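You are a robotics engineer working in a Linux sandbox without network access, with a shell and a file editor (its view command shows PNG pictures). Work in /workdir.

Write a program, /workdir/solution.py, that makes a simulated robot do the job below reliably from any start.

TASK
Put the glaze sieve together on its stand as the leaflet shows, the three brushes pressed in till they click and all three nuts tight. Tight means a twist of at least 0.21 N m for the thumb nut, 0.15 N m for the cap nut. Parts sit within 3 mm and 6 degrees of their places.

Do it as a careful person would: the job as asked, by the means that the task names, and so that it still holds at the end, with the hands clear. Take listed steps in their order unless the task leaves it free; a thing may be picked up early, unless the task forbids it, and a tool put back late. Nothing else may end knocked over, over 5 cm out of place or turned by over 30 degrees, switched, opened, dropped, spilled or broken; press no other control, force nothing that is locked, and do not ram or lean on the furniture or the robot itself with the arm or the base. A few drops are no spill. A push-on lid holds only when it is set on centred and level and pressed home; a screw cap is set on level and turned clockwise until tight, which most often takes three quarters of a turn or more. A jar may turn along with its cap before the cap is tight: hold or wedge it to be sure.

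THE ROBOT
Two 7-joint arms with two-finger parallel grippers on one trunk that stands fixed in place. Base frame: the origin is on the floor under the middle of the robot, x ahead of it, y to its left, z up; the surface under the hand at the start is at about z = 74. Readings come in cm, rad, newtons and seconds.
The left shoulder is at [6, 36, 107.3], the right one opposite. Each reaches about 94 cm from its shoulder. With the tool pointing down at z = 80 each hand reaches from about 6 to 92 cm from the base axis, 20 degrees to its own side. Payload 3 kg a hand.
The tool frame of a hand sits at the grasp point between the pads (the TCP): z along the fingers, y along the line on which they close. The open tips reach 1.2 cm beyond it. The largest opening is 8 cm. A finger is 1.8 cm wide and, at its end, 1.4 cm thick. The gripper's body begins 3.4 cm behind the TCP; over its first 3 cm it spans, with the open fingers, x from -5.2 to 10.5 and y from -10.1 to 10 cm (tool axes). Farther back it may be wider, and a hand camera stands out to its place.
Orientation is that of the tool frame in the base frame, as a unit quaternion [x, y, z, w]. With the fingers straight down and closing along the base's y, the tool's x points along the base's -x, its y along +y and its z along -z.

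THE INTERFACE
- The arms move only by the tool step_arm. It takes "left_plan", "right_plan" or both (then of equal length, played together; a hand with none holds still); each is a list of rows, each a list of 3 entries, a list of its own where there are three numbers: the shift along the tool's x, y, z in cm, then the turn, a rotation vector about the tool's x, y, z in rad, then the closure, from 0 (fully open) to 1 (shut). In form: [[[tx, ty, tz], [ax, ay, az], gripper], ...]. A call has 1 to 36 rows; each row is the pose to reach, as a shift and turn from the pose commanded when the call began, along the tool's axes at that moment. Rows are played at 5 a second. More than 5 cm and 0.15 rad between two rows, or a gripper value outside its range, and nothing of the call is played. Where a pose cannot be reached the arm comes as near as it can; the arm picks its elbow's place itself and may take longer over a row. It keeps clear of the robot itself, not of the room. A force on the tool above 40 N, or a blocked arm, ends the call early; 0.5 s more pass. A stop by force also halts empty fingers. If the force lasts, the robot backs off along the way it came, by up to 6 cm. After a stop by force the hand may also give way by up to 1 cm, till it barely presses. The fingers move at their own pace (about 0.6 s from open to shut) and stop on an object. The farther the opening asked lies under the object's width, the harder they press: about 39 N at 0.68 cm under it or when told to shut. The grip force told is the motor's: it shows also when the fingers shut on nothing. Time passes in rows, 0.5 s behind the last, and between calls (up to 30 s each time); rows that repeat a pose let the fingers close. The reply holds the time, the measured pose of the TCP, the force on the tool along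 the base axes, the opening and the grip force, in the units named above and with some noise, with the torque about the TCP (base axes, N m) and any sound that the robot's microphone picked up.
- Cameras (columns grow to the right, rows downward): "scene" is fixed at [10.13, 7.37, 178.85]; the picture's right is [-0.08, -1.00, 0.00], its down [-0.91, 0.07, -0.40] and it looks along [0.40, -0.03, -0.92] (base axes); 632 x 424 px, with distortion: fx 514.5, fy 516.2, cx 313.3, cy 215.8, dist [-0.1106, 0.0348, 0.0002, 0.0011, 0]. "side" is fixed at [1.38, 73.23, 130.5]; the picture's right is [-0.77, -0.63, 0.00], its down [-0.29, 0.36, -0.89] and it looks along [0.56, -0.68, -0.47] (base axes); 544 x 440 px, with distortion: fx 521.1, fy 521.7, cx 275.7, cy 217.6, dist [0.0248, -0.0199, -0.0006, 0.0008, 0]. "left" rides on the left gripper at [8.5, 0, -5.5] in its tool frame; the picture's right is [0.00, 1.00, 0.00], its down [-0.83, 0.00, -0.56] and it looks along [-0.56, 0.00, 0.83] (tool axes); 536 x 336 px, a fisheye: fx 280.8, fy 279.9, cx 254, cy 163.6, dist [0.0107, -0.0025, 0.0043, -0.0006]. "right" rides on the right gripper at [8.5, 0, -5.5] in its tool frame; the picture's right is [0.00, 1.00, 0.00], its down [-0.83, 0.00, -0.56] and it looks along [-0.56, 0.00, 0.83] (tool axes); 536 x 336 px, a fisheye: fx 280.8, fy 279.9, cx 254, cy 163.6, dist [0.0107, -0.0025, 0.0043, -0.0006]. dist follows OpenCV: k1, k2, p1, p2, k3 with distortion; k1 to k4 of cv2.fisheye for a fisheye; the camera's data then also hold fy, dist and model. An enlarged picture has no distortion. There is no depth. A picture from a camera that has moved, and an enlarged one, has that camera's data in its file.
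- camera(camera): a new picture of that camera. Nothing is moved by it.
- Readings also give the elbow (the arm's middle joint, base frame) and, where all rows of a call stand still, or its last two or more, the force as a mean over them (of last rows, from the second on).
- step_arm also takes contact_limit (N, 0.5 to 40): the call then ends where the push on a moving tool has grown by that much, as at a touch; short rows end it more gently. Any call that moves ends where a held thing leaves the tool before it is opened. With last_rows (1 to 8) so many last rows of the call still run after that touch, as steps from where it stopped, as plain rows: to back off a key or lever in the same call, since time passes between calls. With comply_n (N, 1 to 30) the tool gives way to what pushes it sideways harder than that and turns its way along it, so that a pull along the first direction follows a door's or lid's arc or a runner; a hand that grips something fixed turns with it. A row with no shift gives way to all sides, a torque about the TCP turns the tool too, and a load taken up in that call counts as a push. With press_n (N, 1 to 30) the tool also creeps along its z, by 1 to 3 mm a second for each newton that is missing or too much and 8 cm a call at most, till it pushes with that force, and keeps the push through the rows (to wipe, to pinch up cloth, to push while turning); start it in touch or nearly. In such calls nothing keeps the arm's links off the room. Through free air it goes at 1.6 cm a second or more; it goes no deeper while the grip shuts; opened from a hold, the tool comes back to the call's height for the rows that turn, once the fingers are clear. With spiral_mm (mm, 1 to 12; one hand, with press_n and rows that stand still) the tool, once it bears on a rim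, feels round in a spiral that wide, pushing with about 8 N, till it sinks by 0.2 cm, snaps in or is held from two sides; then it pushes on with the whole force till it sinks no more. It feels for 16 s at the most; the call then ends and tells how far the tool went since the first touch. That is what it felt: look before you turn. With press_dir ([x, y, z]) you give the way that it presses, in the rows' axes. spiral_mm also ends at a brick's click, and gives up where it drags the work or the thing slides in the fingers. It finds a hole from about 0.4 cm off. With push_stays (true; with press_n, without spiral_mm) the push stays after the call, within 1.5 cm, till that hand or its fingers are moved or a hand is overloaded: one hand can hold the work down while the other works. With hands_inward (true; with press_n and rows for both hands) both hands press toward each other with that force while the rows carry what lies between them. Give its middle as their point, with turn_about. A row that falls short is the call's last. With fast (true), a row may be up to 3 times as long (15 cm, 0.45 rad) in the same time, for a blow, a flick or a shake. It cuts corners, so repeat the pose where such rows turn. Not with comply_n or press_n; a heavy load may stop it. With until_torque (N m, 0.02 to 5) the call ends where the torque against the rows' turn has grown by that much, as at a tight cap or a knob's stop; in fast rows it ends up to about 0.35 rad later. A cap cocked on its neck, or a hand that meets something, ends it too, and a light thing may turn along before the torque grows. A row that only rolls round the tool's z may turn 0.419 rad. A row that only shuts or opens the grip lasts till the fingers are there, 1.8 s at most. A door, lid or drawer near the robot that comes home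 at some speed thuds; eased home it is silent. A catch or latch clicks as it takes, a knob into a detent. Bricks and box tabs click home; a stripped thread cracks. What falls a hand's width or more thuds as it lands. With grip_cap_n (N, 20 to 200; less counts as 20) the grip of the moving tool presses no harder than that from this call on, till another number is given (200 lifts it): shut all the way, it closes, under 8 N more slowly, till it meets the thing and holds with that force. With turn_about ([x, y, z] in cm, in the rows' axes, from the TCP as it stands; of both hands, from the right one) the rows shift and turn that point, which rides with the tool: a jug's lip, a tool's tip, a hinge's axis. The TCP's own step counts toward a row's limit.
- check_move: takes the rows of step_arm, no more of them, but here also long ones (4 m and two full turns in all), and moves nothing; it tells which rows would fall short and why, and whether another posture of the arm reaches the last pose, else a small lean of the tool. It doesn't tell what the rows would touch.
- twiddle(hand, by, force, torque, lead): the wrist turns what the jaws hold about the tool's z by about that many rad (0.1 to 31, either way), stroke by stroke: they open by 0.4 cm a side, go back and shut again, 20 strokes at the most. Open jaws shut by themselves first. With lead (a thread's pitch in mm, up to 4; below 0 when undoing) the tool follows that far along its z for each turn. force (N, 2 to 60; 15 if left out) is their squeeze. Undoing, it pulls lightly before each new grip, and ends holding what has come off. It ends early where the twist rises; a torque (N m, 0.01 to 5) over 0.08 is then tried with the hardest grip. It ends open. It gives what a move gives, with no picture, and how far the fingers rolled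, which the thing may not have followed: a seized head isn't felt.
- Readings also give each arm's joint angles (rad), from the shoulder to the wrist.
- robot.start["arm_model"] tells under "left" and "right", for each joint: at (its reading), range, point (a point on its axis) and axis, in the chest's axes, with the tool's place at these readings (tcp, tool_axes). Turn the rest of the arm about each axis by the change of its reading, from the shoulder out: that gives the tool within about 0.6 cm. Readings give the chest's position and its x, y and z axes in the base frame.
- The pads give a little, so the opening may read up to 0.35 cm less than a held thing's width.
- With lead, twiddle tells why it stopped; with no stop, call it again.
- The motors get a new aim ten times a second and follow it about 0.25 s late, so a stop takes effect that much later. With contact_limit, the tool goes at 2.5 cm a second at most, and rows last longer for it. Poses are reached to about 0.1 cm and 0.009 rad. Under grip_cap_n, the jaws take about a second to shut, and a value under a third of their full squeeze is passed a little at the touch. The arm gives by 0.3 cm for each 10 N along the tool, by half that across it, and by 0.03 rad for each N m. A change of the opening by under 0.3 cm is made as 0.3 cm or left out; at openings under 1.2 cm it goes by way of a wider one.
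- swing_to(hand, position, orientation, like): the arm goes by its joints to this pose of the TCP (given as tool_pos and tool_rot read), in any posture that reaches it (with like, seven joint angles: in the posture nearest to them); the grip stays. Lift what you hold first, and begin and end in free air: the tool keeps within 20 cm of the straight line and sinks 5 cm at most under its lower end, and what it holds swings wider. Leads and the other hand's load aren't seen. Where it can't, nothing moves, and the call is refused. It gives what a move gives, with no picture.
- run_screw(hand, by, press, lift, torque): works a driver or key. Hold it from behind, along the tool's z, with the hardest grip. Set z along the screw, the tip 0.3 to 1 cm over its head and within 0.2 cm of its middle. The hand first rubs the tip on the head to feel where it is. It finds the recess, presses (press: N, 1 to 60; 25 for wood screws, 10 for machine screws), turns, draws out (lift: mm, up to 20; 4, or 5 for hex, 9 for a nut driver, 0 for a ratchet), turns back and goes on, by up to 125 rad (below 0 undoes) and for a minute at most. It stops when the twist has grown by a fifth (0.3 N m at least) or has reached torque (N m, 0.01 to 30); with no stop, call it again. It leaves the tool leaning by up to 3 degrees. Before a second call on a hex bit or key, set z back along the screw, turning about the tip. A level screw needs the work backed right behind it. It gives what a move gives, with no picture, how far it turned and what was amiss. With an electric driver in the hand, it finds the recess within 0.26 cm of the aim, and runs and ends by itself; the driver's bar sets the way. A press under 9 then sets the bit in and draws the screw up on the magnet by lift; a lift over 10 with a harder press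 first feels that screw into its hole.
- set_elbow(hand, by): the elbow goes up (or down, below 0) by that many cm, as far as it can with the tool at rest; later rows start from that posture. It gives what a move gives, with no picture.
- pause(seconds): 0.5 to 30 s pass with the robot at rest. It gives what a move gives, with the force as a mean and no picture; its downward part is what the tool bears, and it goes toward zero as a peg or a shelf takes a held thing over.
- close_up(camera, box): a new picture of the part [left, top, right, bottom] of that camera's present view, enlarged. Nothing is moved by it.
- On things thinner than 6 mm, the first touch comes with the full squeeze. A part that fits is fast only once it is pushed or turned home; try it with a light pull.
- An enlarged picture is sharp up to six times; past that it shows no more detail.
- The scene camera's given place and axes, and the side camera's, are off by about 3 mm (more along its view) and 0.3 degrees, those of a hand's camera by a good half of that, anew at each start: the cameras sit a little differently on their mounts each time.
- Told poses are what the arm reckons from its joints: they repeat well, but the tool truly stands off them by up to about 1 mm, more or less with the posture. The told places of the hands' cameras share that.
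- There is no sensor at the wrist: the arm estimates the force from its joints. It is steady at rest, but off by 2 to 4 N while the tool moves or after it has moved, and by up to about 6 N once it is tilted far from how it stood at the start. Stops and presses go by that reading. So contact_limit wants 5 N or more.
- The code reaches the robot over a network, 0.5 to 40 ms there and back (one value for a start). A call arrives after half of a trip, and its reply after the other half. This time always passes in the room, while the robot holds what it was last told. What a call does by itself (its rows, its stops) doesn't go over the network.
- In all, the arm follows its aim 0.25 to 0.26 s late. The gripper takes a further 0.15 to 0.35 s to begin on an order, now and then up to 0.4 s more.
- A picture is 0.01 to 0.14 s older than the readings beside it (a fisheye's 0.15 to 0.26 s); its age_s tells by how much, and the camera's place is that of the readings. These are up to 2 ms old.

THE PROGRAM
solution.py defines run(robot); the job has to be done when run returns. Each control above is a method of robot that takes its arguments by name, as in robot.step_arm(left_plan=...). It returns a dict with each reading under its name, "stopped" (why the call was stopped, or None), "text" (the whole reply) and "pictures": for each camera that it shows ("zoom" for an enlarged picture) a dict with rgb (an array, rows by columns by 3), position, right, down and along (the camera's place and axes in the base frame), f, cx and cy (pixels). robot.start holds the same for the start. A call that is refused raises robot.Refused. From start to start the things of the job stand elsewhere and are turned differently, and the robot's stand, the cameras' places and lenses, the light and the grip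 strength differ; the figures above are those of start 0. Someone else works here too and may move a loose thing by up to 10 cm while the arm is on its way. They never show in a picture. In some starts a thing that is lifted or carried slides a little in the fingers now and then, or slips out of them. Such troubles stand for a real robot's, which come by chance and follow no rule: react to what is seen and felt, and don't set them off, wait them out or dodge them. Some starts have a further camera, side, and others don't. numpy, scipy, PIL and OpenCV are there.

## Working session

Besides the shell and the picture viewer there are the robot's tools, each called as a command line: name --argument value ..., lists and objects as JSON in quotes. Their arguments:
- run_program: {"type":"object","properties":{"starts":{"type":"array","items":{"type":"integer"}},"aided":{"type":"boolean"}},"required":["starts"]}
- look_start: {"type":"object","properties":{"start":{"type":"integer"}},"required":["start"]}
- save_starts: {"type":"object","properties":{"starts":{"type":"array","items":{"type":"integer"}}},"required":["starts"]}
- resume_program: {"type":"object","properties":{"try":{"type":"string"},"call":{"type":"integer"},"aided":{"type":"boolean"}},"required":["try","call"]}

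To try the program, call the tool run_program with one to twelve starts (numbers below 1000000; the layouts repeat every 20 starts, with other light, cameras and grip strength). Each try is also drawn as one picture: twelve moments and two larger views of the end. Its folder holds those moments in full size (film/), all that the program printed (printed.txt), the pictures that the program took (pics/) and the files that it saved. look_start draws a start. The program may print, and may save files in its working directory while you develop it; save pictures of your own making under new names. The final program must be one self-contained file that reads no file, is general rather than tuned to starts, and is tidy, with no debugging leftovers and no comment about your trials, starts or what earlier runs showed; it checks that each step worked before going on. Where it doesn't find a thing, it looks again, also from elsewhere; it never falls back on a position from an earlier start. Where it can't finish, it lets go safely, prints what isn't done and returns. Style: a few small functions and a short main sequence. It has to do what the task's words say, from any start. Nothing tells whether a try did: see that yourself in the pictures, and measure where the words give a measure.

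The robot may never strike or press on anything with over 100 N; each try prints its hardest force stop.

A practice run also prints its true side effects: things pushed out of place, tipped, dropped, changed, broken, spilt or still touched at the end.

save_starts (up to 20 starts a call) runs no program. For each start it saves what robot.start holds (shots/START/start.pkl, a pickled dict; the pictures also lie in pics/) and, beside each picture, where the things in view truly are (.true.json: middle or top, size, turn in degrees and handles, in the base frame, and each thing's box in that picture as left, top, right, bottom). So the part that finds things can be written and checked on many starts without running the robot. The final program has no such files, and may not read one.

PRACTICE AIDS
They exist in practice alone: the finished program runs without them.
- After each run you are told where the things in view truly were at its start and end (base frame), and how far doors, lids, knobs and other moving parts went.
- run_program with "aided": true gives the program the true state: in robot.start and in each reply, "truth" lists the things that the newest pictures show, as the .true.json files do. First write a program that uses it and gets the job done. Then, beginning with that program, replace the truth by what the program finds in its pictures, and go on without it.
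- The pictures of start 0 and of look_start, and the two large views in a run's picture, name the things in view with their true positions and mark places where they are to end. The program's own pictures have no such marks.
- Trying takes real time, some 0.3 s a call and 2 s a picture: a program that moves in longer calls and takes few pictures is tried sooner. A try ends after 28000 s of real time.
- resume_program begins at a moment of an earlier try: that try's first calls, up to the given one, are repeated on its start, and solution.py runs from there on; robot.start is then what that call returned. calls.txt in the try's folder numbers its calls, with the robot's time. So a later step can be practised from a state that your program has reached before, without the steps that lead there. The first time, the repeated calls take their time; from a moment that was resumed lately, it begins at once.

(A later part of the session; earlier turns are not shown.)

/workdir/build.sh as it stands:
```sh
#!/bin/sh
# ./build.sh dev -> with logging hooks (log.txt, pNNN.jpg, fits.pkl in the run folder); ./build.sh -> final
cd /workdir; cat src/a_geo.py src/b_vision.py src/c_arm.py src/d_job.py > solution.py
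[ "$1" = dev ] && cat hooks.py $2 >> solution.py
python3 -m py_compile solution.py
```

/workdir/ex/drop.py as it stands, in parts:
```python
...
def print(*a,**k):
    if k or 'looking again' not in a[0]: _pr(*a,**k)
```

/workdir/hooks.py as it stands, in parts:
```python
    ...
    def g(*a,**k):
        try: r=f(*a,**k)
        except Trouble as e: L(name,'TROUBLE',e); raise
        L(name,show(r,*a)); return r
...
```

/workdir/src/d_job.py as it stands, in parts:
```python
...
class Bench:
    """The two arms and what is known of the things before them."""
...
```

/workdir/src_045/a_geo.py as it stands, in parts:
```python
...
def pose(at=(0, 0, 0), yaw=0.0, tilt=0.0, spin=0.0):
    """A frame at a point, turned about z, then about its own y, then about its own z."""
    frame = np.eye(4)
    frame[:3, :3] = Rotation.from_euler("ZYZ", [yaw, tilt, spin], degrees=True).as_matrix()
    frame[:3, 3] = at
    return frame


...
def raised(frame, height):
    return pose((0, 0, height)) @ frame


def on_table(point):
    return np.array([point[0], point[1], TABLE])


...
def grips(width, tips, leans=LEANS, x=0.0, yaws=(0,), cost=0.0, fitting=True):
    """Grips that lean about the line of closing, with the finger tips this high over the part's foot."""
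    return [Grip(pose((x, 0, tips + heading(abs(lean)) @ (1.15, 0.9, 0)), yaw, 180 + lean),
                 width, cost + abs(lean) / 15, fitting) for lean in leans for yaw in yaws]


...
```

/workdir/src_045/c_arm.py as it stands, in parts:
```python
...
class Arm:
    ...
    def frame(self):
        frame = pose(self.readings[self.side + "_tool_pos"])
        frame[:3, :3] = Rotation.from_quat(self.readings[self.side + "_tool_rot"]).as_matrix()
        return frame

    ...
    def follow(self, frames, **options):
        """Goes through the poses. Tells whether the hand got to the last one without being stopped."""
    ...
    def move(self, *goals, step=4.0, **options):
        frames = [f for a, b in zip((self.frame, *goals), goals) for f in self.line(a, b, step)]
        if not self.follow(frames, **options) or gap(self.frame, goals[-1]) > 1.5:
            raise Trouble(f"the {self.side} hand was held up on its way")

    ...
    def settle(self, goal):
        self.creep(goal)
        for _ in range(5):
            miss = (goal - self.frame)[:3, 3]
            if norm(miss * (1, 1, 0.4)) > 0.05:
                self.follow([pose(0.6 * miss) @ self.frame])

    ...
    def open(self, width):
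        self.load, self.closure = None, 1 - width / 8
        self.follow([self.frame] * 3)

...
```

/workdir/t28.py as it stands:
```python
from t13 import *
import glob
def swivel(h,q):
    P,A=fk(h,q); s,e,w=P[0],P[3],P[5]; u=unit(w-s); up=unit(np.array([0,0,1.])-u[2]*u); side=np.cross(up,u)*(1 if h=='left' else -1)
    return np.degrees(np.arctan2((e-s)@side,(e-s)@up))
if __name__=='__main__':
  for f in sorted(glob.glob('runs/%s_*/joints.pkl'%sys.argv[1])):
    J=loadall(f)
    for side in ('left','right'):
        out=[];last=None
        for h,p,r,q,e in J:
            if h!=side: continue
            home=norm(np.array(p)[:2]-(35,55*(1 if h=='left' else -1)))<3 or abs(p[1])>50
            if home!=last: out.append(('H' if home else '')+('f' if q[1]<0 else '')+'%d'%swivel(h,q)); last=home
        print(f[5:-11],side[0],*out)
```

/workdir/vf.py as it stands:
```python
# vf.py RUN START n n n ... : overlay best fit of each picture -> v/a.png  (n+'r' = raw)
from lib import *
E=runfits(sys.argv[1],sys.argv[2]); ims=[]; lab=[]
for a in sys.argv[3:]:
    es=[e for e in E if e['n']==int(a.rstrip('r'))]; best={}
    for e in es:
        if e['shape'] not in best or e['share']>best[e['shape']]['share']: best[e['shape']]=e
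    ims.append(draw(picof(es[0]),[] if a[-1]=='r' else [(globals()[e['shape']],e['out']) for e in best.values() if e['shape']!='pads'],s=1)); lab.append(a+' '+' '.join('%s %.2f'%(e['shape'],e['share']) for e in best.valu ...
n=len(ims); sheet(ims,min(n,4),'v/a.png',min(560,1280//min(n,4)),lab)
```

View /workdir/runs/045_start711/film.png

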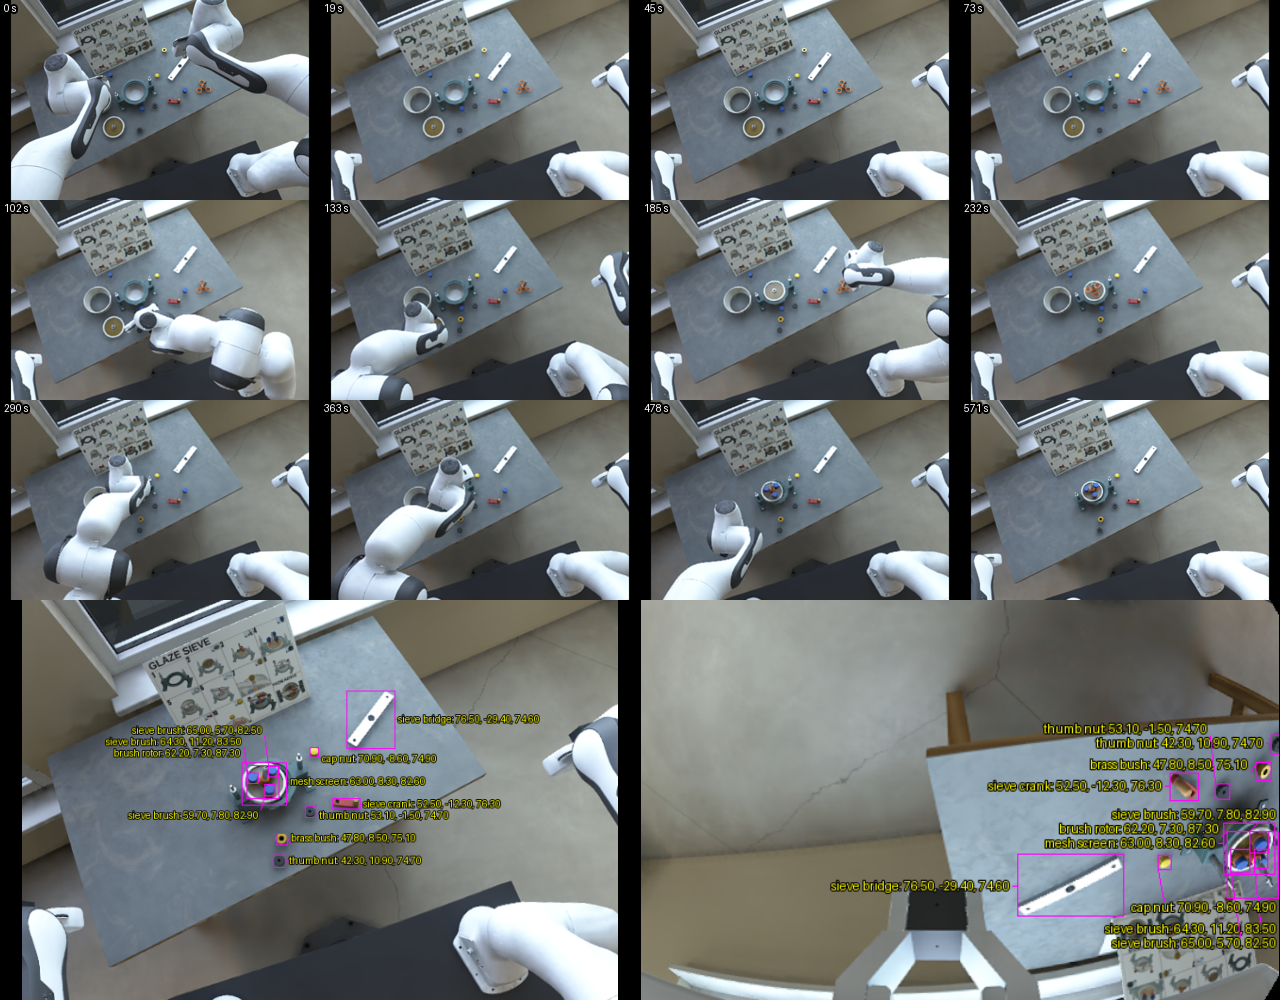

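```bash
cd /workdir && W=330 ./lg 045 711 'MOUNT hopper' 70; echo; W=300 ./lg 045 716 'MOUNT bush' 200 | grep -v "fit \|aim goal\|recognise\|look_at\|elbow"
```

```text
 526 424 === MOUNT hopper call 269
 537 437 elbow right [35.0, -54.95, 109.99] [-0.36 -0.67 -0.19]
 537 437 in_reach plan_to_seat 150 hopper 5.7 left [ 61. 35. 80. -140. 0. 55.] [ 56. 10. 87. -111. 0. 55.]
 550 450 recognise p064 hopper r2 0.70 [65.41 28.81 74. ] y0.0 t0.0
 550 450 look_at ok 0.06
 553 455 pick_up ok
 564 463 step_arm 287 left {'cl': 12} [56.14, 9.55, 95.76] F [-3.7, 3.0, 1.4] w 0.27 ["row 6 (left hand): CONTACT
 564 463 set_in TROUBLE the left hand was held up on its way
 573 469 step_arm 289 left {} [49.62, -18.44, 86.14] F [-1.3, 1.6, 0.1] w 0.23 ['left hand out of reach: row 25 (row 25: the arm is stretched; short by 1.2 cm and 0.0 rad)']
 573 469 stand_down TROUBLE the left hand was held up on its way
 600 497 step_arm 295 left {} [47.56, -18.35, 86.6] F [-2.3, 1.6, -0.9] w 0.23 ['left hand out of reach: row 23 (row 23: the arm is stretched; short by 1.1 cm and 0.035 rad)']
 600 497 stand_down TROUBLE the left hand was held up on its way
 625 524 step_arm 301 left {} [47.49, -18.27, 86.67] F [-3.0, 2.8, -1.5] w 0.23 ['left hand out of reach: row 23 (row 23: the arm is stretched; short by 1.2 cm and 0.035 rad)']
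 625 524 stand_down TROUBLE the left hand was held up on its way
 634 537 free_hands TROUBLE the hopper can't be put down
 645 554 step_arm 307 left {} [50.13, -31.52, 85.99] F [-1.2, 1.5, 0.0] w 0.23 ['left hand out of reach: row 33 (row 33: the arm is stretched; short by 1.6 cm and 0.0 rad)']
 645 554 stand_down TROUBLE the left hand was held up on its way
 654 568 step_arm 310 left {} [35.21, 52.85, 98.72] F [-1.2, 1.0, 0.7] w 0.0 ['heard: thud', 'row 27 (left hand): the held thing left the tool; the commanded pose is now the measured one']
 655 570 step_arm 311 left {} [35.16, 52.83, 110.04] F [-1.6, 0.3, -1.2] w 0.0 ['heard: thud']
 656 571 SWING left [35.05, 55.0, 109.97]

 599 480 === MOUNT bush call 321
 603 480 in_reach plan_to_seat 150 bush 1.3 right [ 56. -25. 76. 60. 0. 0.] [51. -3. 90. 84. 0. 0.]
 611 498 pick_up ok
 613 501 step_arm 337 right {} [55.74, -22.91, 85.66] F [-0.9, 0.0, -0.4] w 0.0 ['row 4 (right hand): the held thing left the tool; the commanded pose is now the measured one']
 613 501 set_in TROUBLE the bush slipped out of the fingers
 618 510 free_hands ok
 649 510 in_reach plan_to_seat 0 None
 650 510 in_reach plan_to_open_spot 0 None
 650 510 in_reach plan_to_open_spot 0 None
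 650 510 in_reach plan_to_open_spot 0 None
 654 510 in_reach plan_to_open_spot 14 bush 7.3 right [ 50. -19. 76. 30. 0. -35.] [ 33. -9. 76. -60. 0. 55.]
 665 544 step_arm 367 right {'cl': 12} [50.09, -19.14, 83.15] F [-2.7, -1.0, 0.5] w 4.2 ['right hand out of reach: row 2 (row 2: joint 1, 6 at its end ; short by 0.6 cm and 0.017 rad)']
 666 545 step_arm 368 right {'cl': 12} [50.13, -19.14, 82.42] F [-3.8, 0.5, -0.5] w 4.2 ['right hand out of reach: row 3 (row 3: joint 1, 6 at its end ; short by 0.7 cm and 0.017 rad)']
 666 545 pick_up TROUBLE the right hand was held up on its way
 670 554 free_hands ok
 701 554 in_reach plan_to_seat 0 None
 701 554 in_reach plan_to_open_spot 0 None
 701 554 in_reach plan_to_open_spot 0 None
 702 554 in_reach plan_to_open_spot 0 None
 706 554 in_reach plan_to_open_spot 14 bush 8.1 right [ 50. -19. 76. 130. 0. -35.] [ 33. -9. 76. -60. 0. 55.]
 718 596 pick_up ok
 734 616 step_arm 409 right {'cl': 7} [32.66, -9.31, 75.76] F [-1.2, -0.6, 0.1] w 2.9 []
 739 622 stand_down ok
 739 622 in_reach plan_to_seat 12 bush 6.9 right [ 32. -8. 76. 114. 1. 48.] [ 51. -3. 90. 84. 0. -20.]
 750 643 pick_up ok
 769 661 step_arm 436 right {'cl': 10} [51.39, -3.17, 90.62] F [-0.7, -0.5, 1.4] w 2.93 ["row 33 (right hand): CONTACT
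 769 661 set_in ok
 773 665 leave_seated ok
 773 665 === MOUNT pressing the bush in call 440
 783 678 step_arm 448 right {'cl': 26} [51.38, -3.2, 90.51] F [0.6, -1.0, 1.2] w 2.13 ["row 17 (right hand): CONTACT
 784 679 === MOUNT left thumb nut call 449
 785 679 in_reach plan_to_seat 82 thumb nut 4.0 right [ 68. 3. 75. -20. 0. 0.] [52. 6. 90. 84. 0. 0.]
 795 698 pick_up ok
 809 711 step_arm 471 right {'cl': 10} [52.37, 6.35, 90.55] F [-3.3, -3.8, 8.7] w 2.86 []
 810 711 set_in ok
 813 715 leave_seated ok
 813 715 === MOUNT tightening the left thumb nut call 476
 859 791 twiddle 488 left {'by': 15} [52.22, 6.56, 89.94] F [-0.8, 0.4, -0.1] w 4.53 ['fingers rolled: 14.992', 'strokes: 6']
 898 852 twiddle 492 left {'by': 15} [52.25, 6.52, 89.84] F [-0.6, 0.6, -0.2] w 4.53 ['fingers rolled: 14.992', 'strokes: 6']
 956 905 twiddle 496 left {'by': 15} [52.23, 6.46, 89.59] F [-0.2, 0.4, -0.6] w 4.47 ['fingers rolled: 7.679', 'strokes: 6', 'stopped: the twist at the wrist rose to the torque asked for']
 958 906 tighten ok
 958 906 === MOUNT right thumb nut call 498
 960 906 in_reach plan_to_seat 150 thumb nut 1.4 left [ 32. 3. 75. -100. 0. 0.] [ 50. -13. 90. -96. 0. 0.]
 969 924 pick_up ok
 985 939 step_arm 522 left {'cl': 10} [50.31, -12.58, 90.43] F [-1.1, -0.5, 1.5] w 2.9 ["row 9 (left hand): CONTACT
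 985 939 set_in ok
 988 943 leave_seated ok
 988 943 === MOUNT tightening the left thumb nut call 526
1033 1020 twiddle 541 right {'by': 15} [50.37, -12.83, 90.07] F [-0.5, -1.5, 0.7] w 4.53 ['fingers rolled: 14.992', 'strokes: 6']
1085 1081 twiddle 547 right {'by': 15} [50.36, -12.76, 89.87] F [0.3, -0.5, 0.6] w 4.49 ['fingers rolled: 14.992', 'strokes: 6']
1156 1144 twiddle 551 right {'by': 15} [50.38, -12.88, 89.57] F [-0.3, -1.7, -0.3] w 4.55 ['fingers rolled: 8.779', 'strokes: 7', 'stopped: the twist at the wrist rose to the torque asked for']
1158 1145 tighten ok
1158 1145 === MOUNT crank call 553
1165 1154 read_rotor [51.44 -3.1 82.2 ] y-67.2 t0.0
1166 1154 in_reach plan_to_seat 4 crank 2.3 right [ 62. -36. 75. 60. 0. 0.] [ 51. -3. 91. 203. 0. 0.]
1176 1172 pick_up ok
1194 1189 step_arm 583 right {'cl': 10} [50.88, -3.35, 90.91] F [-0.3, -3.2, 7.0] w 2.13 []
1196 1190 set_in ok
1206 1194 turn_to_helper ok
1210 1199 leave_seated ok
1210 1199 === MOUNT cap nut call 590
1211 1199 in_reach plan_to_seat 150 cap nut 2.0 right [ 46. -19. 76. 70. 0. -10.] [ 51. -3. 93. 96. 0. -10.]
1220 1215 pick_up ok
1235 1230 step_arm 613 right {'cl': 10} [51.46, -3.21, 93.1] F [-2.1, -2.9, 5.7] w 2.51 []
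1236 1230 set_in ok
1239 1234 leave_seated ok
1239 1234 === MOUNT tightening the cap nut call 618
1243 1241 crank_direction ok -236.81
1351 1327 twiddle 641 right {'by': 15} [51.42, -3.12, 92.65] F [0.2, -1.4, -0.4] w 3.94 ['fingers rolled: 14.992', 'strokes: 6']
1454 1386 twiddle 645 right {'by': 15} [51.51, -3.19, 92.32] F [0.1, -1.2, 0.6] w 4.03 ['fingers rolled: 14.992', 'strokes: 6']
1581 1444 twiddle 649 right {'by': 15} [51.31, -3.15, 92.18] F [0.6, -1.6, 0.7] w 3.98 ['fingers rolled: 7.976', 'strokes: 6', 'stopped: the twist at the wrist rose to the torque asked for']
1583 1445 tighten ok
1588 1457 === MOUNT turning the crank to the right call 655
1593 1466 crank_direction ok -239.20
1624 1498 twiddle 669 right {'by': 3.74676306798914} [51.51, -3.11, 92.23] F [-0.2, -1.0, 0.3] w 4.05 ['fingers rolled: 3.752', 'strokes: 3']
1628 1506 crank_direction ok -85.46
1641 1525 twiddle 682 right {'by': 0.14673325626113864} [51.54, -3.08, 92.22] F [0.5, -1.5, 1.0] w 4.07 ['fingers rolled: 0.14', 'strokes: 1']
1645 1533 crank_direction ok -101.14
1690 1578 twiddle 698 right {'by': 6.156277731766233} [51.48, -3.14, 92.17] F [0.4, -1.4, 1.4] w 3.89 ['fingers rolled: 6.161', 'strokes: 4']
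1693 1585 free_hands ok
1695 1585 crank_direction ok -95.97
1695 1585 free_hands ok
```

```bash
cd /workdir && sed -n '275,312p' runs/045_start711/calls.txt | cut -c1-200; ls runs/045_start711 runs/045_start711/film | tr '\n' ' ' | sed 's/p[0-9]*.jpg //g'; cat t27.py; cat ex/quick.py ex/drop.py; grep -h "fit aim.*HOPPER" runs/04[0145]*/log.txt | cut -c1-110 | awk 'NR%2==1' | head -70
```

```text
275 439.6 s step_arm
276 447.3 s step_arm
277 448.1 s step_arm
278 449.2 s step_arm
279 450.2 s pause
280 450.3 s close_up
281 451.8 s step_arm
282 453.3 s step_arm
283 455.1 s step_arm
284 456.3 s step_arm
285 461.0 s step_arm
286 461.7 s step_arm
287 463.4 s step_arm
288 464.3 s step_arm
289 469.9 s step_arm
290 470.7 s step_arm
291 478.5 s step_arm
292 483.6 s step_arm
293 484.4 s step_arm
294 492.1 s step_arm
295 497.3 s step_arm
296 498.1 s step_arm
297 505.9 s step_arm
298 510.9 s step_arm
299 511.7 s step_arm
300 519.4 s step_arm
301 524.6 s step_arm
302 525.3 s step_arm
303 533.2 s step_arm
304 537.9 s step_arm
305 538.8 s step_arm
306 546.5 s step_arm
307 554.0 s step_arm
308 554.8 s step_arm
309 562.6 s step_arm
310 568.5 s step_arm
311 570.2 s step_arm
312 571.5 s swing_to
runs/045_start711: calls.txt film film.png fits.pkl joints.pkl log.txt pics printed.txt solution.py  runs/045_start711/film: 00_0s.png 01_19s.png 02_45s.png 03_73s.png 04_102s.png 05_133s.png 06_185s.png 07_232s.png 08_290s.png 09_363s.png 10_478s.png 11_571s.png from t28 import *
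def show(run,side,sl):
    J=[e for e in loadall(f'runs/{run}/joints.pkl') if e[0]==side]; last=None; arm=mkarm(side)
    for i,(h,p,r,q,e) in list(enumerate(J))[sl]:
        if last is None or abs(np.array(q)-last).max()>0.12:
            F=pose(p); F[:3,:3]=Rotation.from_quat(r).as_matrix(); P,A=fk(h,q); m,f,a=arm.wrist_joint(F)
            print(i,arm.coordinates(F).round(),np.array(q),'sw %d'%swivel(h,q),'werr %.1f'%norm(P[5]-m),'par %.2f'%(f@F[:3,2]),'str %.1f'%arm.strain(F)); last=np.array(q)
if __name__=='__main__':
    show(sys.argv[1],sys.argv[2],slice(*[int(a) for a in sys.argv[3:5]]))
def tighten(bench, arm, nut, pitch, torque, height):
    close_on(bench, arm, nut)
    arm.call("twiddle", hand=arm.side, by=3.5, force=15, torque=torque, lead=pitch)
    find_nut(bench, arm, nut)
    close_on(bench, arm, nut)
def tighten(bench, arm, nut, pitch, torque, height): pass
def point_crank(bench, arm, crank): pass
_rng=np.random.default_rng(int(_t.time()*1e3)+_os.getpid()); _G['drop']=False; _G['budget']=None
_m2=mount
def mount(bench,name,*a,**k):
    _G['drop']=name if name not in('screen',) and _rng.random()<(.3 if name=='brush' else .8) else None; return _m2(bench,name,*a,**k)
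_si=set_in
def set_in(bench,plan,seat):
    if _G['drop']==plan.part.kind.name: _G['drop']=False; _G['budget']=int(_rng.integers(4,14))
    return _si(bench,plan,seat)
_fo=Arm.follow
def _follow(s,frames,**o):
    n=_G['budget']
    if n is None or not s.load: return _fo(s,frames,**o)
    if len(frames)<n: _G['budget']=max(n-len(frames)-2,1); return _fo(s,frames,**o)
    _G['budget']=None; P=s.plan((list(frames[:n+2])+[frames[:n+2][-1]]*4)[:n+4]); rows=P[s.side+'_plan']
    for r in rows[n-1:]: r[2]=1-(s.width+_rng.uniform(.3,.9))/8
    s.call('step_arm',**P); name=s.load.name; z=(s.frame@s.held)[2,3]; s.load=None
    s.closure=1-(s.width+.5)/8; _fo(s,[s.frame]*3)
    r=s.robot.camera(camera=s.side); T=[t for t in r['truth'] if name in t['name'] and (name=='rotor' or 'rotor' not in t['name'])]
    L('DROPPED',name,'from h%.1f'%(z-74),s.frame[:2,3],[(t['centre'],t['tilt']) for t in sorted(T,key=lambda t:norm(t['centre'][:2]-s.frame[:2,3]))[:1]])
    raise Trouble(f'the {name} slipped')
Arm.follow=_follow
_pr=print
def print(*a,**k):
    if k or 'looking again' not in a[0]: _pr(*a,**k)
 761  512    fit aim p095 HOPPER 0.69 [66.82 12.47 83.18] y23.8 t0.2 d [ 0.12  0.24 -0.22] 
 638  458    fit aim p066 HOPPER 0.68 [65.4   4.06 83.34] y4.3 t0.4 d [ 0.24  0.2  -0.11] 
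 678  523    fit aim p068 HOPPER 0.73 [50.79 12.54 82.98] y20.4 t0.9 d [ 0.06  0.26 -0.36] 
 583  426    fit aim p067 HOPPER 0.73 [57.75 -1.95 82.79] y1.1 t2.0 d [ 0.37  0.36 -0.48] 
 706  508    fit aim p070 HOPPER 0.71 [63.02  7.68 82.78] y32.1 t2.4 d [ 0.02  0.61 -0.63] 
 666  480    fit aim p069 HOPPER 0.69 [66.42  1.27 83.13] y1.7 t0.4 d [ 0.28  0.28 -0.23] 
 575  390    fit aim p065 HOPPER 0.76 [51.59 -3.03 83.06] y-54.6 t0.6 d [ 0.27  0.05 -0.26] 
 626  491    fit aim p068 HOPPER 0.71 [67.94  1.77 82.64] y10.7 t2.0 d [ 0.23  0.4  -0.53] 
 782  521    fit aim p102 HOPPER 0.67 [66.73 12.42 83.16] y24.6 t0.3 d [ 0.14  0.3  -0.16] 
 731  513    fit aim p070 HOPPER 0.74 [63.01  7.6  82.78] y31.7 t2.3 d [ 0.03  0.46 -0.56] 
 624  446    fit aim p066 HOPPER 0.72 [66.32  1.18 83.11] y1.5 t0.9 d [ 0.28  0.3  -0.19] 
 573  389    fit aim p063 HOPPER 0.70 [51.62 -2.94 83.09] y-53.9 t1.1 d [ 0.31  0.13 -0.4 ] 
 579  402    fit aim p065 HOPPER 0.75 [50.6   8.24 82.78] y-23.1 t2.3 d [ 0.06  0.24 -0.47] 
 601  418    fit aim p067 HOPPER 0.68 [56.09  7.84 82.71] y-10.8 t3.0 d [-0.05  0.54 -0.61] 
 612  451    fit aim p064 HOPPER 0.70 [57.77  2.91 83.22] y-35.8 t0.3 d [ 0.35  0.26 -0.11] 
 752  517    fit aim p120 HOPPER 0.74 [52.89 -5.21 83.15] y-34.9 t0.1 d [ 0.25  0.03 -0.09] 
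 647  479    fit aim p068 HOPPER 0.70 [ 63.78 -13.69  83.15] y16.4 t0.5 d [ 0.07 -0.2  -0.26] 
 636  442    fit aim p069 HOPPER 0.71 [66.89 12.56 83.24] y23.9 t0.3 d [ 0.21  0.26 -0.14] 
 804  588    fit aim p099 HOPPER 0.73 [50.77 12.65 82.9 ] y21.3 t1.5 d [ 0.03  0.35 -0.53] 
 570  383    fit aim p060 HOPPER 0.70 [60.8  13.59 83.06] y-10.8 t1.2 d [ 0.19  0.26 -0.28] 
 595  429    fit aim p066 HOPPER 0.70 [57.62 -2.18 82.78] y0.7 t1.1 d [ 0.2   0.19 -0.49] 
 616  471    fit aim p067 HOPPER 0.76 [63.    7.63 82.7 ] y31.1 t2.8 d [-0.09  0.53 -0.62] 
 607  408    fit aim p066 HOPPER 0.72 [55.28 -9.05 83.14] y-77.8 t0.9 d [ 0.36  0.12 -0.22] 
 594  460    fit aim p067 HOPPER 0.69 [67.85  1.45 82.66] y1.1 t2.1 d [ 0.27  0.31 -0.53] 
 526  406    fit aim p066 HOPPER 0.73 [50.53  8.34 82.74] y-22.1 t2.2 d [ 0.12  0.25 -0.44] ERR [ 0.03 -0.02 -
 523  402    fit aim p066 HOPPER 0.69 [56.23  7.75 82.8 ] y-10.8 t1.5 d [-0.    0.41 -0.54] ERR [ 0.1   0.02 -
 518  386    fit aim p060 HOPPER 0.72 [60.64 13.57 82.88] y-12.0 t0.9 d [ 0.06  0.03 -0.39] ERR [ 0.08  0.16 -
 555  467    fit aim p067 HOPPER 0.73 [62.74  7.66 82.58] y31.6 t3.6 d [-0.09  0.55 -0.67] ERR [ 0.02 -0.01 -0
 602  439    fit aim p091 HOPPER 0.71 [55.26 -9.26 83.2 ] y-38.0 t0.4 d [ 0.21  0.04 -0.18] ERR [ 0.06 -0.08 -
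 573  465    fit aim p071 HOPPER 0.74 [65.44  4.25 83.29] y4.1 t0.5 d [ 0.19  0.26 -0.16] ERR [ 0.02  0.13 -0.
 505  401    fit aim p059 HOPPER 0.72 [63.03  4.16 83.1 ] y-24.7 t2.0 d [-0.07  0.07 -0.37] ERR [-0.    0.04 -
 585  439    fit aim p069 HOPPER 0.74 [61.05 -1.58 82.79] y-29.9 t1.8 d [ 0.21  0.4  -0.5 ] ERR [ 0.1   0.04 -
 602  476    fit aim p068 HOPPER 0.70 [66.32  0.98 83.3 ] y20.7 t0.7 d [ 0.02  0.14 -0.03] ERR [ 0.05 -0.1   0
 525  413    fit aim p066 HOPPER 0.75 [52.17  0.27 82.86] y-72.0 t1.5 d [ 0.23  0.21 -0.44] ERR [ 0.11  0.   -
 554  444    fit aim p061 HOPPER 0.69 [63.2  13.38 83.33] y35.0 t0.6 d [ 0.23  0.21 -0.11] ERR [ 0.07  0.19 -0
 539  410    fit aim p065 HOPPER 0.72 [55.59  5.52 82.83] y7.6 t1.3 d [ 0.1   0.23 -0.44] ERR [ 0.13  0.07 -0.
 514  397    fit aim p063 HOPPER 0.74 [50.79  8.63 82.78] y-21.9 t2.6 d [ 0.12  0.43 -0.68] 
 545  407    fit aim p067 HOPPER 0.69 [56.13  7.62 82.76] y-11.0 t2.0 d [ 0.03  0.47 -0.49] 
 511  428    fit aim p065 HOPPER 0.75 [57.73  2.75 83.26] y-35.8 t0.8 d [ 0.23  0.25 -0.14] 
 530  390    fit aim p065 HOPPER 0.71 [52.92 -5.17 83.03] y-4.2 t0.7 d [ 0.38  0.14 -0.34] 
 612  492    fit aim p098 HOPPER 0.73 [ 64.07 -13.46  83.2 ] y9.4 t0.3 d [ 0.29  0.12 -0.17] 
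 593  501    fit aim p066 HOPPER 0.69 [66.91 12.49 83.09] y23.7 t0.8 d [ 0.2   0.35 -0.23] 
 588  517    fit aim p065 HOPPER 0.69 [50.76 12.66 83.03] y19.7 t0.9 d [ 0.09  0.18 -0.29] 
 544  445    fit aim p067 HOPPER 0.73 [57.64 -2.12 82.85] y1.3 t1.5 d [ 0.23  0.25 -0.36] 
 546  397    fit aim p065 HOPPER 0.75 [55.34 -9.12 83.18] y-77.2 t0.5 d [ 0.37  0.05 -0.21] 
 495  391    fit aim p064 HOPPER 0.75 [52.1   0.18 82.95] y-71.7 t1.8 d [ 0.21  0.23 -0.35] 
 519  395    fit aim p063 HOPPER 0.74 [51.55 -3.02 83.2 ] y-54.9 t0.8 d [ 0.39  0.06 -0.24] 
```

```bash
cd /workdir && cat > solution.py <<'E'
import cv2, numpy as np
def run(robot):
    ims=[]
    for c in ('left','scene','side','right'):
        try: r=robot.camera(camera=c)
        except robot.Refused: continue
        if c=='scene': print([t for t in r['truth'] if t['name'] in('sieve hopper','mesh screen','brush rotor')], r.get('left_tool_pos'), r.get('left_width'))
        ims.append(cv2.resize(r['pictures'][c]['rgb'],(640,420)))
    ims+=[ims[0]]
    cv2.imwrite('x.png',np.vstack([np.hstack(ims[:2]),np.hstack(ims[2:4])])[...,::-1])
    print(robot.start['text'])
E
OMP_NUM_THREADS=1 python3 vf.py 044 511 67r 67
```

```text
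(no output)
```

resume_program --try "045_start711" --call 286 --aided true

```text
start 711: the program ran to its end; ended at 462 s after 4 calls; force stops 0; side effects: sv hopper is still touched; picture: runs/046_start711/film.png
truly, at the start (base frame, cm): mesh screen middle [48.5, 24.3, 75.8], turned -4.0 degrees; brush rotor middle [54.7, -33.2, 78.9], turned 140.0 degrees; sieve hopper middle [65.3, 28.7, 77.0], turned 99.0 degrees; sieve bridge middle [73.0, -24.2, 74.6], turned -53.0 degrees; brass bush middle [86.4, -18.4, 75.1], turned -94.0 degrees; sieve crank middle [52.4, -12.9, 76.3], turned -116.0 degrees; sieve brush middle [79.9, 18.5, 75.7], turned -163.0 degrees; sieve brush middle [53.3, 5.9, 75.7], turned -151.0 degrees; sieve brush middle [56.2, -21.0, 75.7], turned 47.0 degrees; thumb nut middle [42.3, 10.9, 74.7], turned -9.0 degrees; thumb nut middle [53.1, -1.5, 74.7], turned -179.0 degrees; cap nut middle [70.9, -8.6, 74.9], turned -55.0 degrees; catch bowl middle [63.0, 7.1, 76.3], turned 9.0 degrees
truly, at the end (base frame, cm): mesh screen middle [63.0, 5.1, 85.4], turned 8.0 degrees; brush rotor middle [62.4, 1.8, 89.1], turned 108.0 degrees; sieve hopper middle [63.3, 6.9, 93.8], turned 135.0 degrees; sieve bridge middle [76.5, -29.4, 74.6], turned -53.0 degrees; brass bush middle [47.8, 8.5, 75.1], turned -94.0 degrees; sieve crank middle [52.4, -12.9, 76.3], turned -116.0 degrees; sieve brush middle [59.8, 4.1, 85.4], turned -127.0 degrees; sieve brush middle [64.0, 7.3, 87.8], turned 110.0 degrees; sieve brush middle [65.3, 3.1, 84.2], turned -80.0 degrees; thumb nut middle [42.3, 10.9, 74.7], turned -9.0 degrees; thumb nut middle [53.1, -1.5, 74.7], turned -179.0 degrees; cap nut middle [70.9, -8.6, 74.9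], turned -55.0 degrees; catch bowl middle [63.0, 7.1, 76.3], turned 9.0 degrees; leaflet middle [96.3, 8.6, 87.3], turned -80.0 degrees
[{'name': 'mesh screen', 'centre': [63.0, 5.1, 85.4], 'size': [12.2, 12.2, 3.6], 'yaw': 8.0, 'tilt': 37, 'foot_top_z': [80.1, 90.7]}, {'name': 'brush rotor', 'centre': [62.4, 1.8, 89.1], 'size': [9.1, 8.1, 9.7], 'yaw': 108.0, 'tilt': 40, 'foot_top_z': [82.0, 96.2]}, {'name': 'sieve hopper', 'centre': [63.3, 6.9, 93.8], 'size': [15.6, 15.6, 6.0], 'yaw': 135.0, 'tilt': 13, 'foot_top_z': [88.4, 99.1]}] None None
time_s: 461.7
left_tool_pos: [56.1, 9.78, 97.25]
left_tool_rot: [0.729, 0.503, 0.381, -0.265]
left_ft_force: [-3.6, 2.7, 1.9]
left_torque: [-0.4, -0.21, -0.22]
left_width: 0.27
left_grasp_force: 33.5
left_joint angles: [0.476, 0.41, 0.305, 1.89, -0.965, 1.503, -0.737]
left_elbow: [22.5, 24.7, 133.09]
right_tool_pos: [34.96, -54.95, 109.95]
right_tool_rot: [0.001, 1.0, 0.001, -0.001]
right_ft_force: [-0.8, 0.6, 2.0]
right_torque: [-0.13, -0.08, 0.02]
right_width: 0.0
right_grasp_force: 26.0
right_joint angles: [-0.358, -0.672, -0.194, 2.611, -0.127, 1.199, -0.463]
right_elbow: [-7.1, -32.79, 137.1]
left joints allow a turn about the tool's z of: [2.967, -2.793]
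chest position: [-0.02, 0.03, 107.31]
chest axes: [[1.0, 0.0, 0.0001], [0.0, 1.0, -0.0001], [-0.0001, 0.0001, 1.0]]
```

View /workdir/v/a.png

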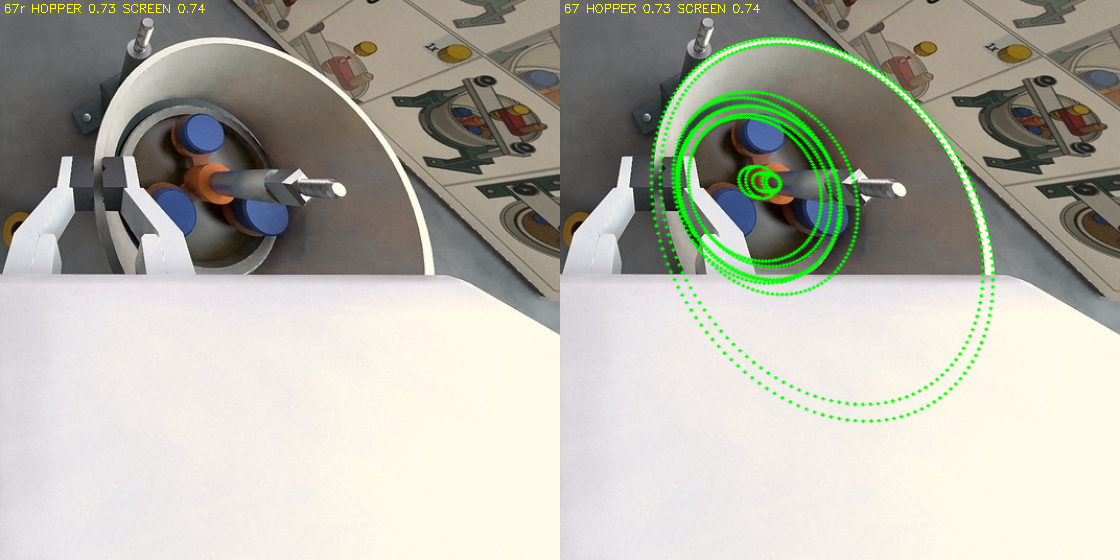

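resume_program --try "045_start711" --call 284 --aided true

```text
start 711: the program ran to its end; ended at 456 s after 4 calls; force stops 0; side effects: sv hopper is still touched; picture: runs/047_start711/film.png
truly, at the start (base frame, cm): mesh screen middle [48.5, 24.3, 75.8], turned -4.0 degrees; brush rotor middle [54.7, -33.2, 78.9], turned 140.0 degrees; sieve hopper middle [65.3, 28.7, 77.0], turned 99.0 degrees; sieve bridge middle [73.0, -24.2, 74.6], turned -53.0 degrees; brass bush middle [86.4, -18.4, 75.1], turned -94.0 degrees; sieve crank middle [52.4, -12.9, 76.3], turned -116.0 degrees; sieve brush middle [79.9, 18.5, 75.7], turned -163.0 degrees; sieve brush middle [53.3, 5.9, 75.7], turned -151.0 degrees; sieve brush middle [56.2, -21.0, 75.7], turned 47.0 degrees; thumb nut middle [42.3, 10.9, 74.7], turned -9.0 degrees; thumb nut middle [53.1, -1.5, 74.7], turned -179.0 degrees; cap nut middle [70.9, -8.6, 74.9], turned -55.0 degrees; catch bowl middle [63.0, 7.1, 76.3], turned 9.0 degrees
truly, at the end (base frame, cm): mesh screen middle [63.0, 7.2, 82.2], turned 6.0 degrees; brush rotor middle [62.2, 7.0, 87.1], turned 103.0 degrees; sieve hopper middle [65.6, 29.1, 79.8], turned 102.0 degrees; sieve bridge middle [76.5, -29.4, 74.6], turned -53.0 degrees; brass bush middle [47.8, 8.5, 75.1], turned -94.0 degrees; sieve crank middle [52.4, -12.9, 76.3], turned -116.0 degrees; sieve brush middle [59.8, 6.5, 82.6], turned -122.0 degrees; sieve brush middle [64.0, 10.4, 82.6], turned 104.0 degrees; sieve brush middle [65.2, 4.8, 82.6], turned -84.0 degrees; thumb nut middle [42.3, 10.9, 74.7], turned -9.0 degrees; thumb nut middle [53.1, -1.5, 74.7], turned -179.0 degrees; cap nut middle [70.9, -8.6, 74.9], turned -55.0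 degrees; catch bowl middle [63.0, 7.1, 76.3], turned 9.0 degrees; leaflet middle [96.3, 8.6, 87.3], turned -80.0 degrees
[{'name': 'mesh screen', 'centre': [63.0, 7.2, 82.2], 'size': [12.2, 12.2, 3.6], 'yaw': 6.0, 'tilt': 0, 'foot_top_z': [80.4, 84.0]}, {'name': 'brush rotor', 'centre': [62.2, 7.0, 87.1], 'size': [9.1, 8.1, 9.7], 'yaw': 103.0, 'tilt': 0, 'foot_top_z': [82.2, 91.9]}, {'name': 'sieve hopper', 'centre': [65.6, 29.1, 79.8], 'size': [15.6, 15.6, 6.0], 'yaw': 102.0, 'tilt': 4, 'foot_top_z': [76.0, 83.6]}] None None
time_s: 456.3
left_tool_pos: [60.66, 34.53, 83.41]
left_tool_rot: [0.834, 0.301, 0.433, -0.16]
left_ft_force: [-1.8, 1.9, -0.2]
left_torque: [-0.27, -0.09, -0.26]
left_width: 0.34
left_grasp_force: 33.5
left_joint angles: [0.115, 0.393, 0.035, 2.328, -1.97, 0.742, -0.492]
left_elbow: [25.6, 33.4, 133.29]
right_tool_pos: [34.98, -54.96, 109.94]
right_tool_rot: [0.001, 1.0, 0.001, -0.001]
right_ft_force: [-2.3, 0.2, 0.7]
right_torque: [-0.09, -0.3, 0.03]
right_width: 0.0
right_grasp_force: 26.0
right_joint angles: [-0.358, -0.672, -0.194, 2.609, -0.127, 1.199, -0.463]
right_elbow: [-7.0, -32.79, 137.1]
left joints allow a turn about the tool's z of: [3.142, -2.618]
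chest position: [-0.0, 0.02, 107.31]
chest axes: [[1.0, 0.0, -0.0001], [0.0, 1.0, 0.0], [0.0001, 0.0, 1.0]]
```

```bash
cd /workdir && cat > ex/hop.py <<'E'
def run(robot):
    b=Bench(robot); arm=b.arms[0]; arm.closure=1
    def T():
        return next(t for t in robot.camera(camera='left')['truth'] if t['name']=='sieve hopper')
    def carry(tag):
        F=arm.frame; t0=T(); w0=arm.width
        arm.move(raised(F,14),pose((-4,6,14))@F,step=3); t1=T(); arm.move(F,step=3); robot.pause(seconds=5); t=T()
        print(tag,'tilt',t0['tilt'],t1['tilt'],t['tilt'],'z %.2f %.2f'%(t0['centre'][2]-F[2,3],t['centre'][2]-arm.frame[2,3]),'w',w0,arm.width)
        arm.move(raised(F,-3),step=.5); arm.open(2.2); arm.move(raised(arm.frame,4),step=1)
    carry('as is')
    for yaw in (-140,-133,-126):
      for lean,tips,x in ((55,4.5,7.5),(55,4.35,7.5),(50,4.15,7.5),(45,4.5,7.5),(45,4.1,7.5),(45,3.7,7.5)):
        t=T(); g=grips(.4,tips,[lean],x,[90])[0]; H=pose(on_table(t['centre']),yaw-90)@g.hand
        arm.move(raised(H,4)); arm.settle(H); arm.closure=1; arm.follow([arm.frame]*4); arm.move(raised(H,3.3),step=1.5)
        carry((yaw,t['yaw'],lean,tips))
E
./build.sh dev ex/hop.py
```

```text
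(no output)
```

resume_program --try "045_start711" --call 284 --aided true

```text
start 711: the program crashed; ended at 570 s after 86 calls; force stops 0; side effects: none; picture: runs/048_start711/film.png
truly, at the start (base frame, cm): mesh screen middle [48.5, 24.3, 75.8], turned -4.0 degrees; brush rotor middle [54.7, -33.2, 78.9], turned 140.0 degrees; sieve hopper middle [65.3, 28.7, 77.0], turned 99.0 degrees; sieve bridge middle [73.0, -24.2, 74.6], turned -53.0 degrees; brass bush middle [86.4, -18.4, 75.1], turned -94.0 degrees; sieve crank middle [52.4, -12.9, 76.3], turned -116.0 degrees; sieve brush middle [79.9, 18.5, 75.7], turned -163.0 degrees; sieve brush middle [53.3, 5.9, 75.7], turned -151.0 degrees; sieve brush middle [56.2, -21.0, 75.7], turned 47.0 degrees; thumb nut middle [42.3, 10.9, 74.7], turned -9.0 degrees; thumb nut middle [53.1, -1.5, 74.7], turned -179.0 degrees; cap nut middle [70.9, -8.6, 74.9], turned -55.0 degrees; catch bowl middle [63.0, 7.1, 76.3], turned 9.0 degrees
truly, at the end (base frame, cm): mesh screen middle [63.0, 7.2, 82.2], turned 6.0 degrees; brush rotor middle [62.2, 7.0, 87.1], turned 103.0 degrees; sieve hopper middle [61.3, 34.4, 77.1], turned 104.0 degrees; sieve bridge middle [76.5, -29.4, 74.6], turned -53.0 degrees; brass bush middle [47.8, 8.5, 75.1], turned -94.0 degrees; sieve crank middle [52.4, -12.9, 76.3], turned -116.0 degrees; sieve brush middle [59.8, 6.5, 82.6], turned -122.0 degrees; sieve brush middle [64.0, 10.4, 82.6], turned 104.0 degrees; sieve brush middle [65.2, 4.8, 82.6], turned -84.0 degrees; thumb nut middle [42.3, 10.9, 74.7], turned -9.0 degrees; thumb nut middle [53.1, -1.5, 74.7], turned -179.0 degrees; cap nut middle [70.9, -8.6, 74.9], turned -55.0 degrees;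 catch bowl middle [63.0, 7.1, 76.3], turned 9.0 degrees; leaflet middle [96.3, 8.6, 87.3], turned -80.0 degrees
as is tilt 4 4 4 z -3.61 -3.57 w 0.34 0.34
(-140, 103.0, 55, 4.5) tilt 5 5 5 z -3.51 -3.43 w 0.38 0.38
(-140, 104.0, 55, 4.35) tilt 6 6 6 z -3.51 -3.51 w 0.42 0.42
(-140, 104.0, 50, 4.15) tilt 8 8 8 z -3.67 -3.68 w 0.42 0.42
(-140, 104.0, 45, 4.5) tilt 5 5 5 z -3.52 -3.55 w 0.38 0.38
Traceback (most recent call last):
  File "solution.py", line 1660, in run
    carry((yaw,t['yaw'],lean,tips))
    ~~~~~^^^^^^^^^^^^^^^^^^^^^^^^^^
  File "solution.py", line 1652, in carry
    arm.move(raised(F,14),pose((-4,6,14))@F,step=3); t1=T(); arm.move(F,step=3); robot.pause(seconds=5); t=T()
                                                             ~~~~~~~~^^^^^^^^^^
  File "solution.py", line 749, in move
    raise Trouble(f"the {self.side} hand was held up on its way")
<run_path>.Trouble: the left hand was held up on its way
```

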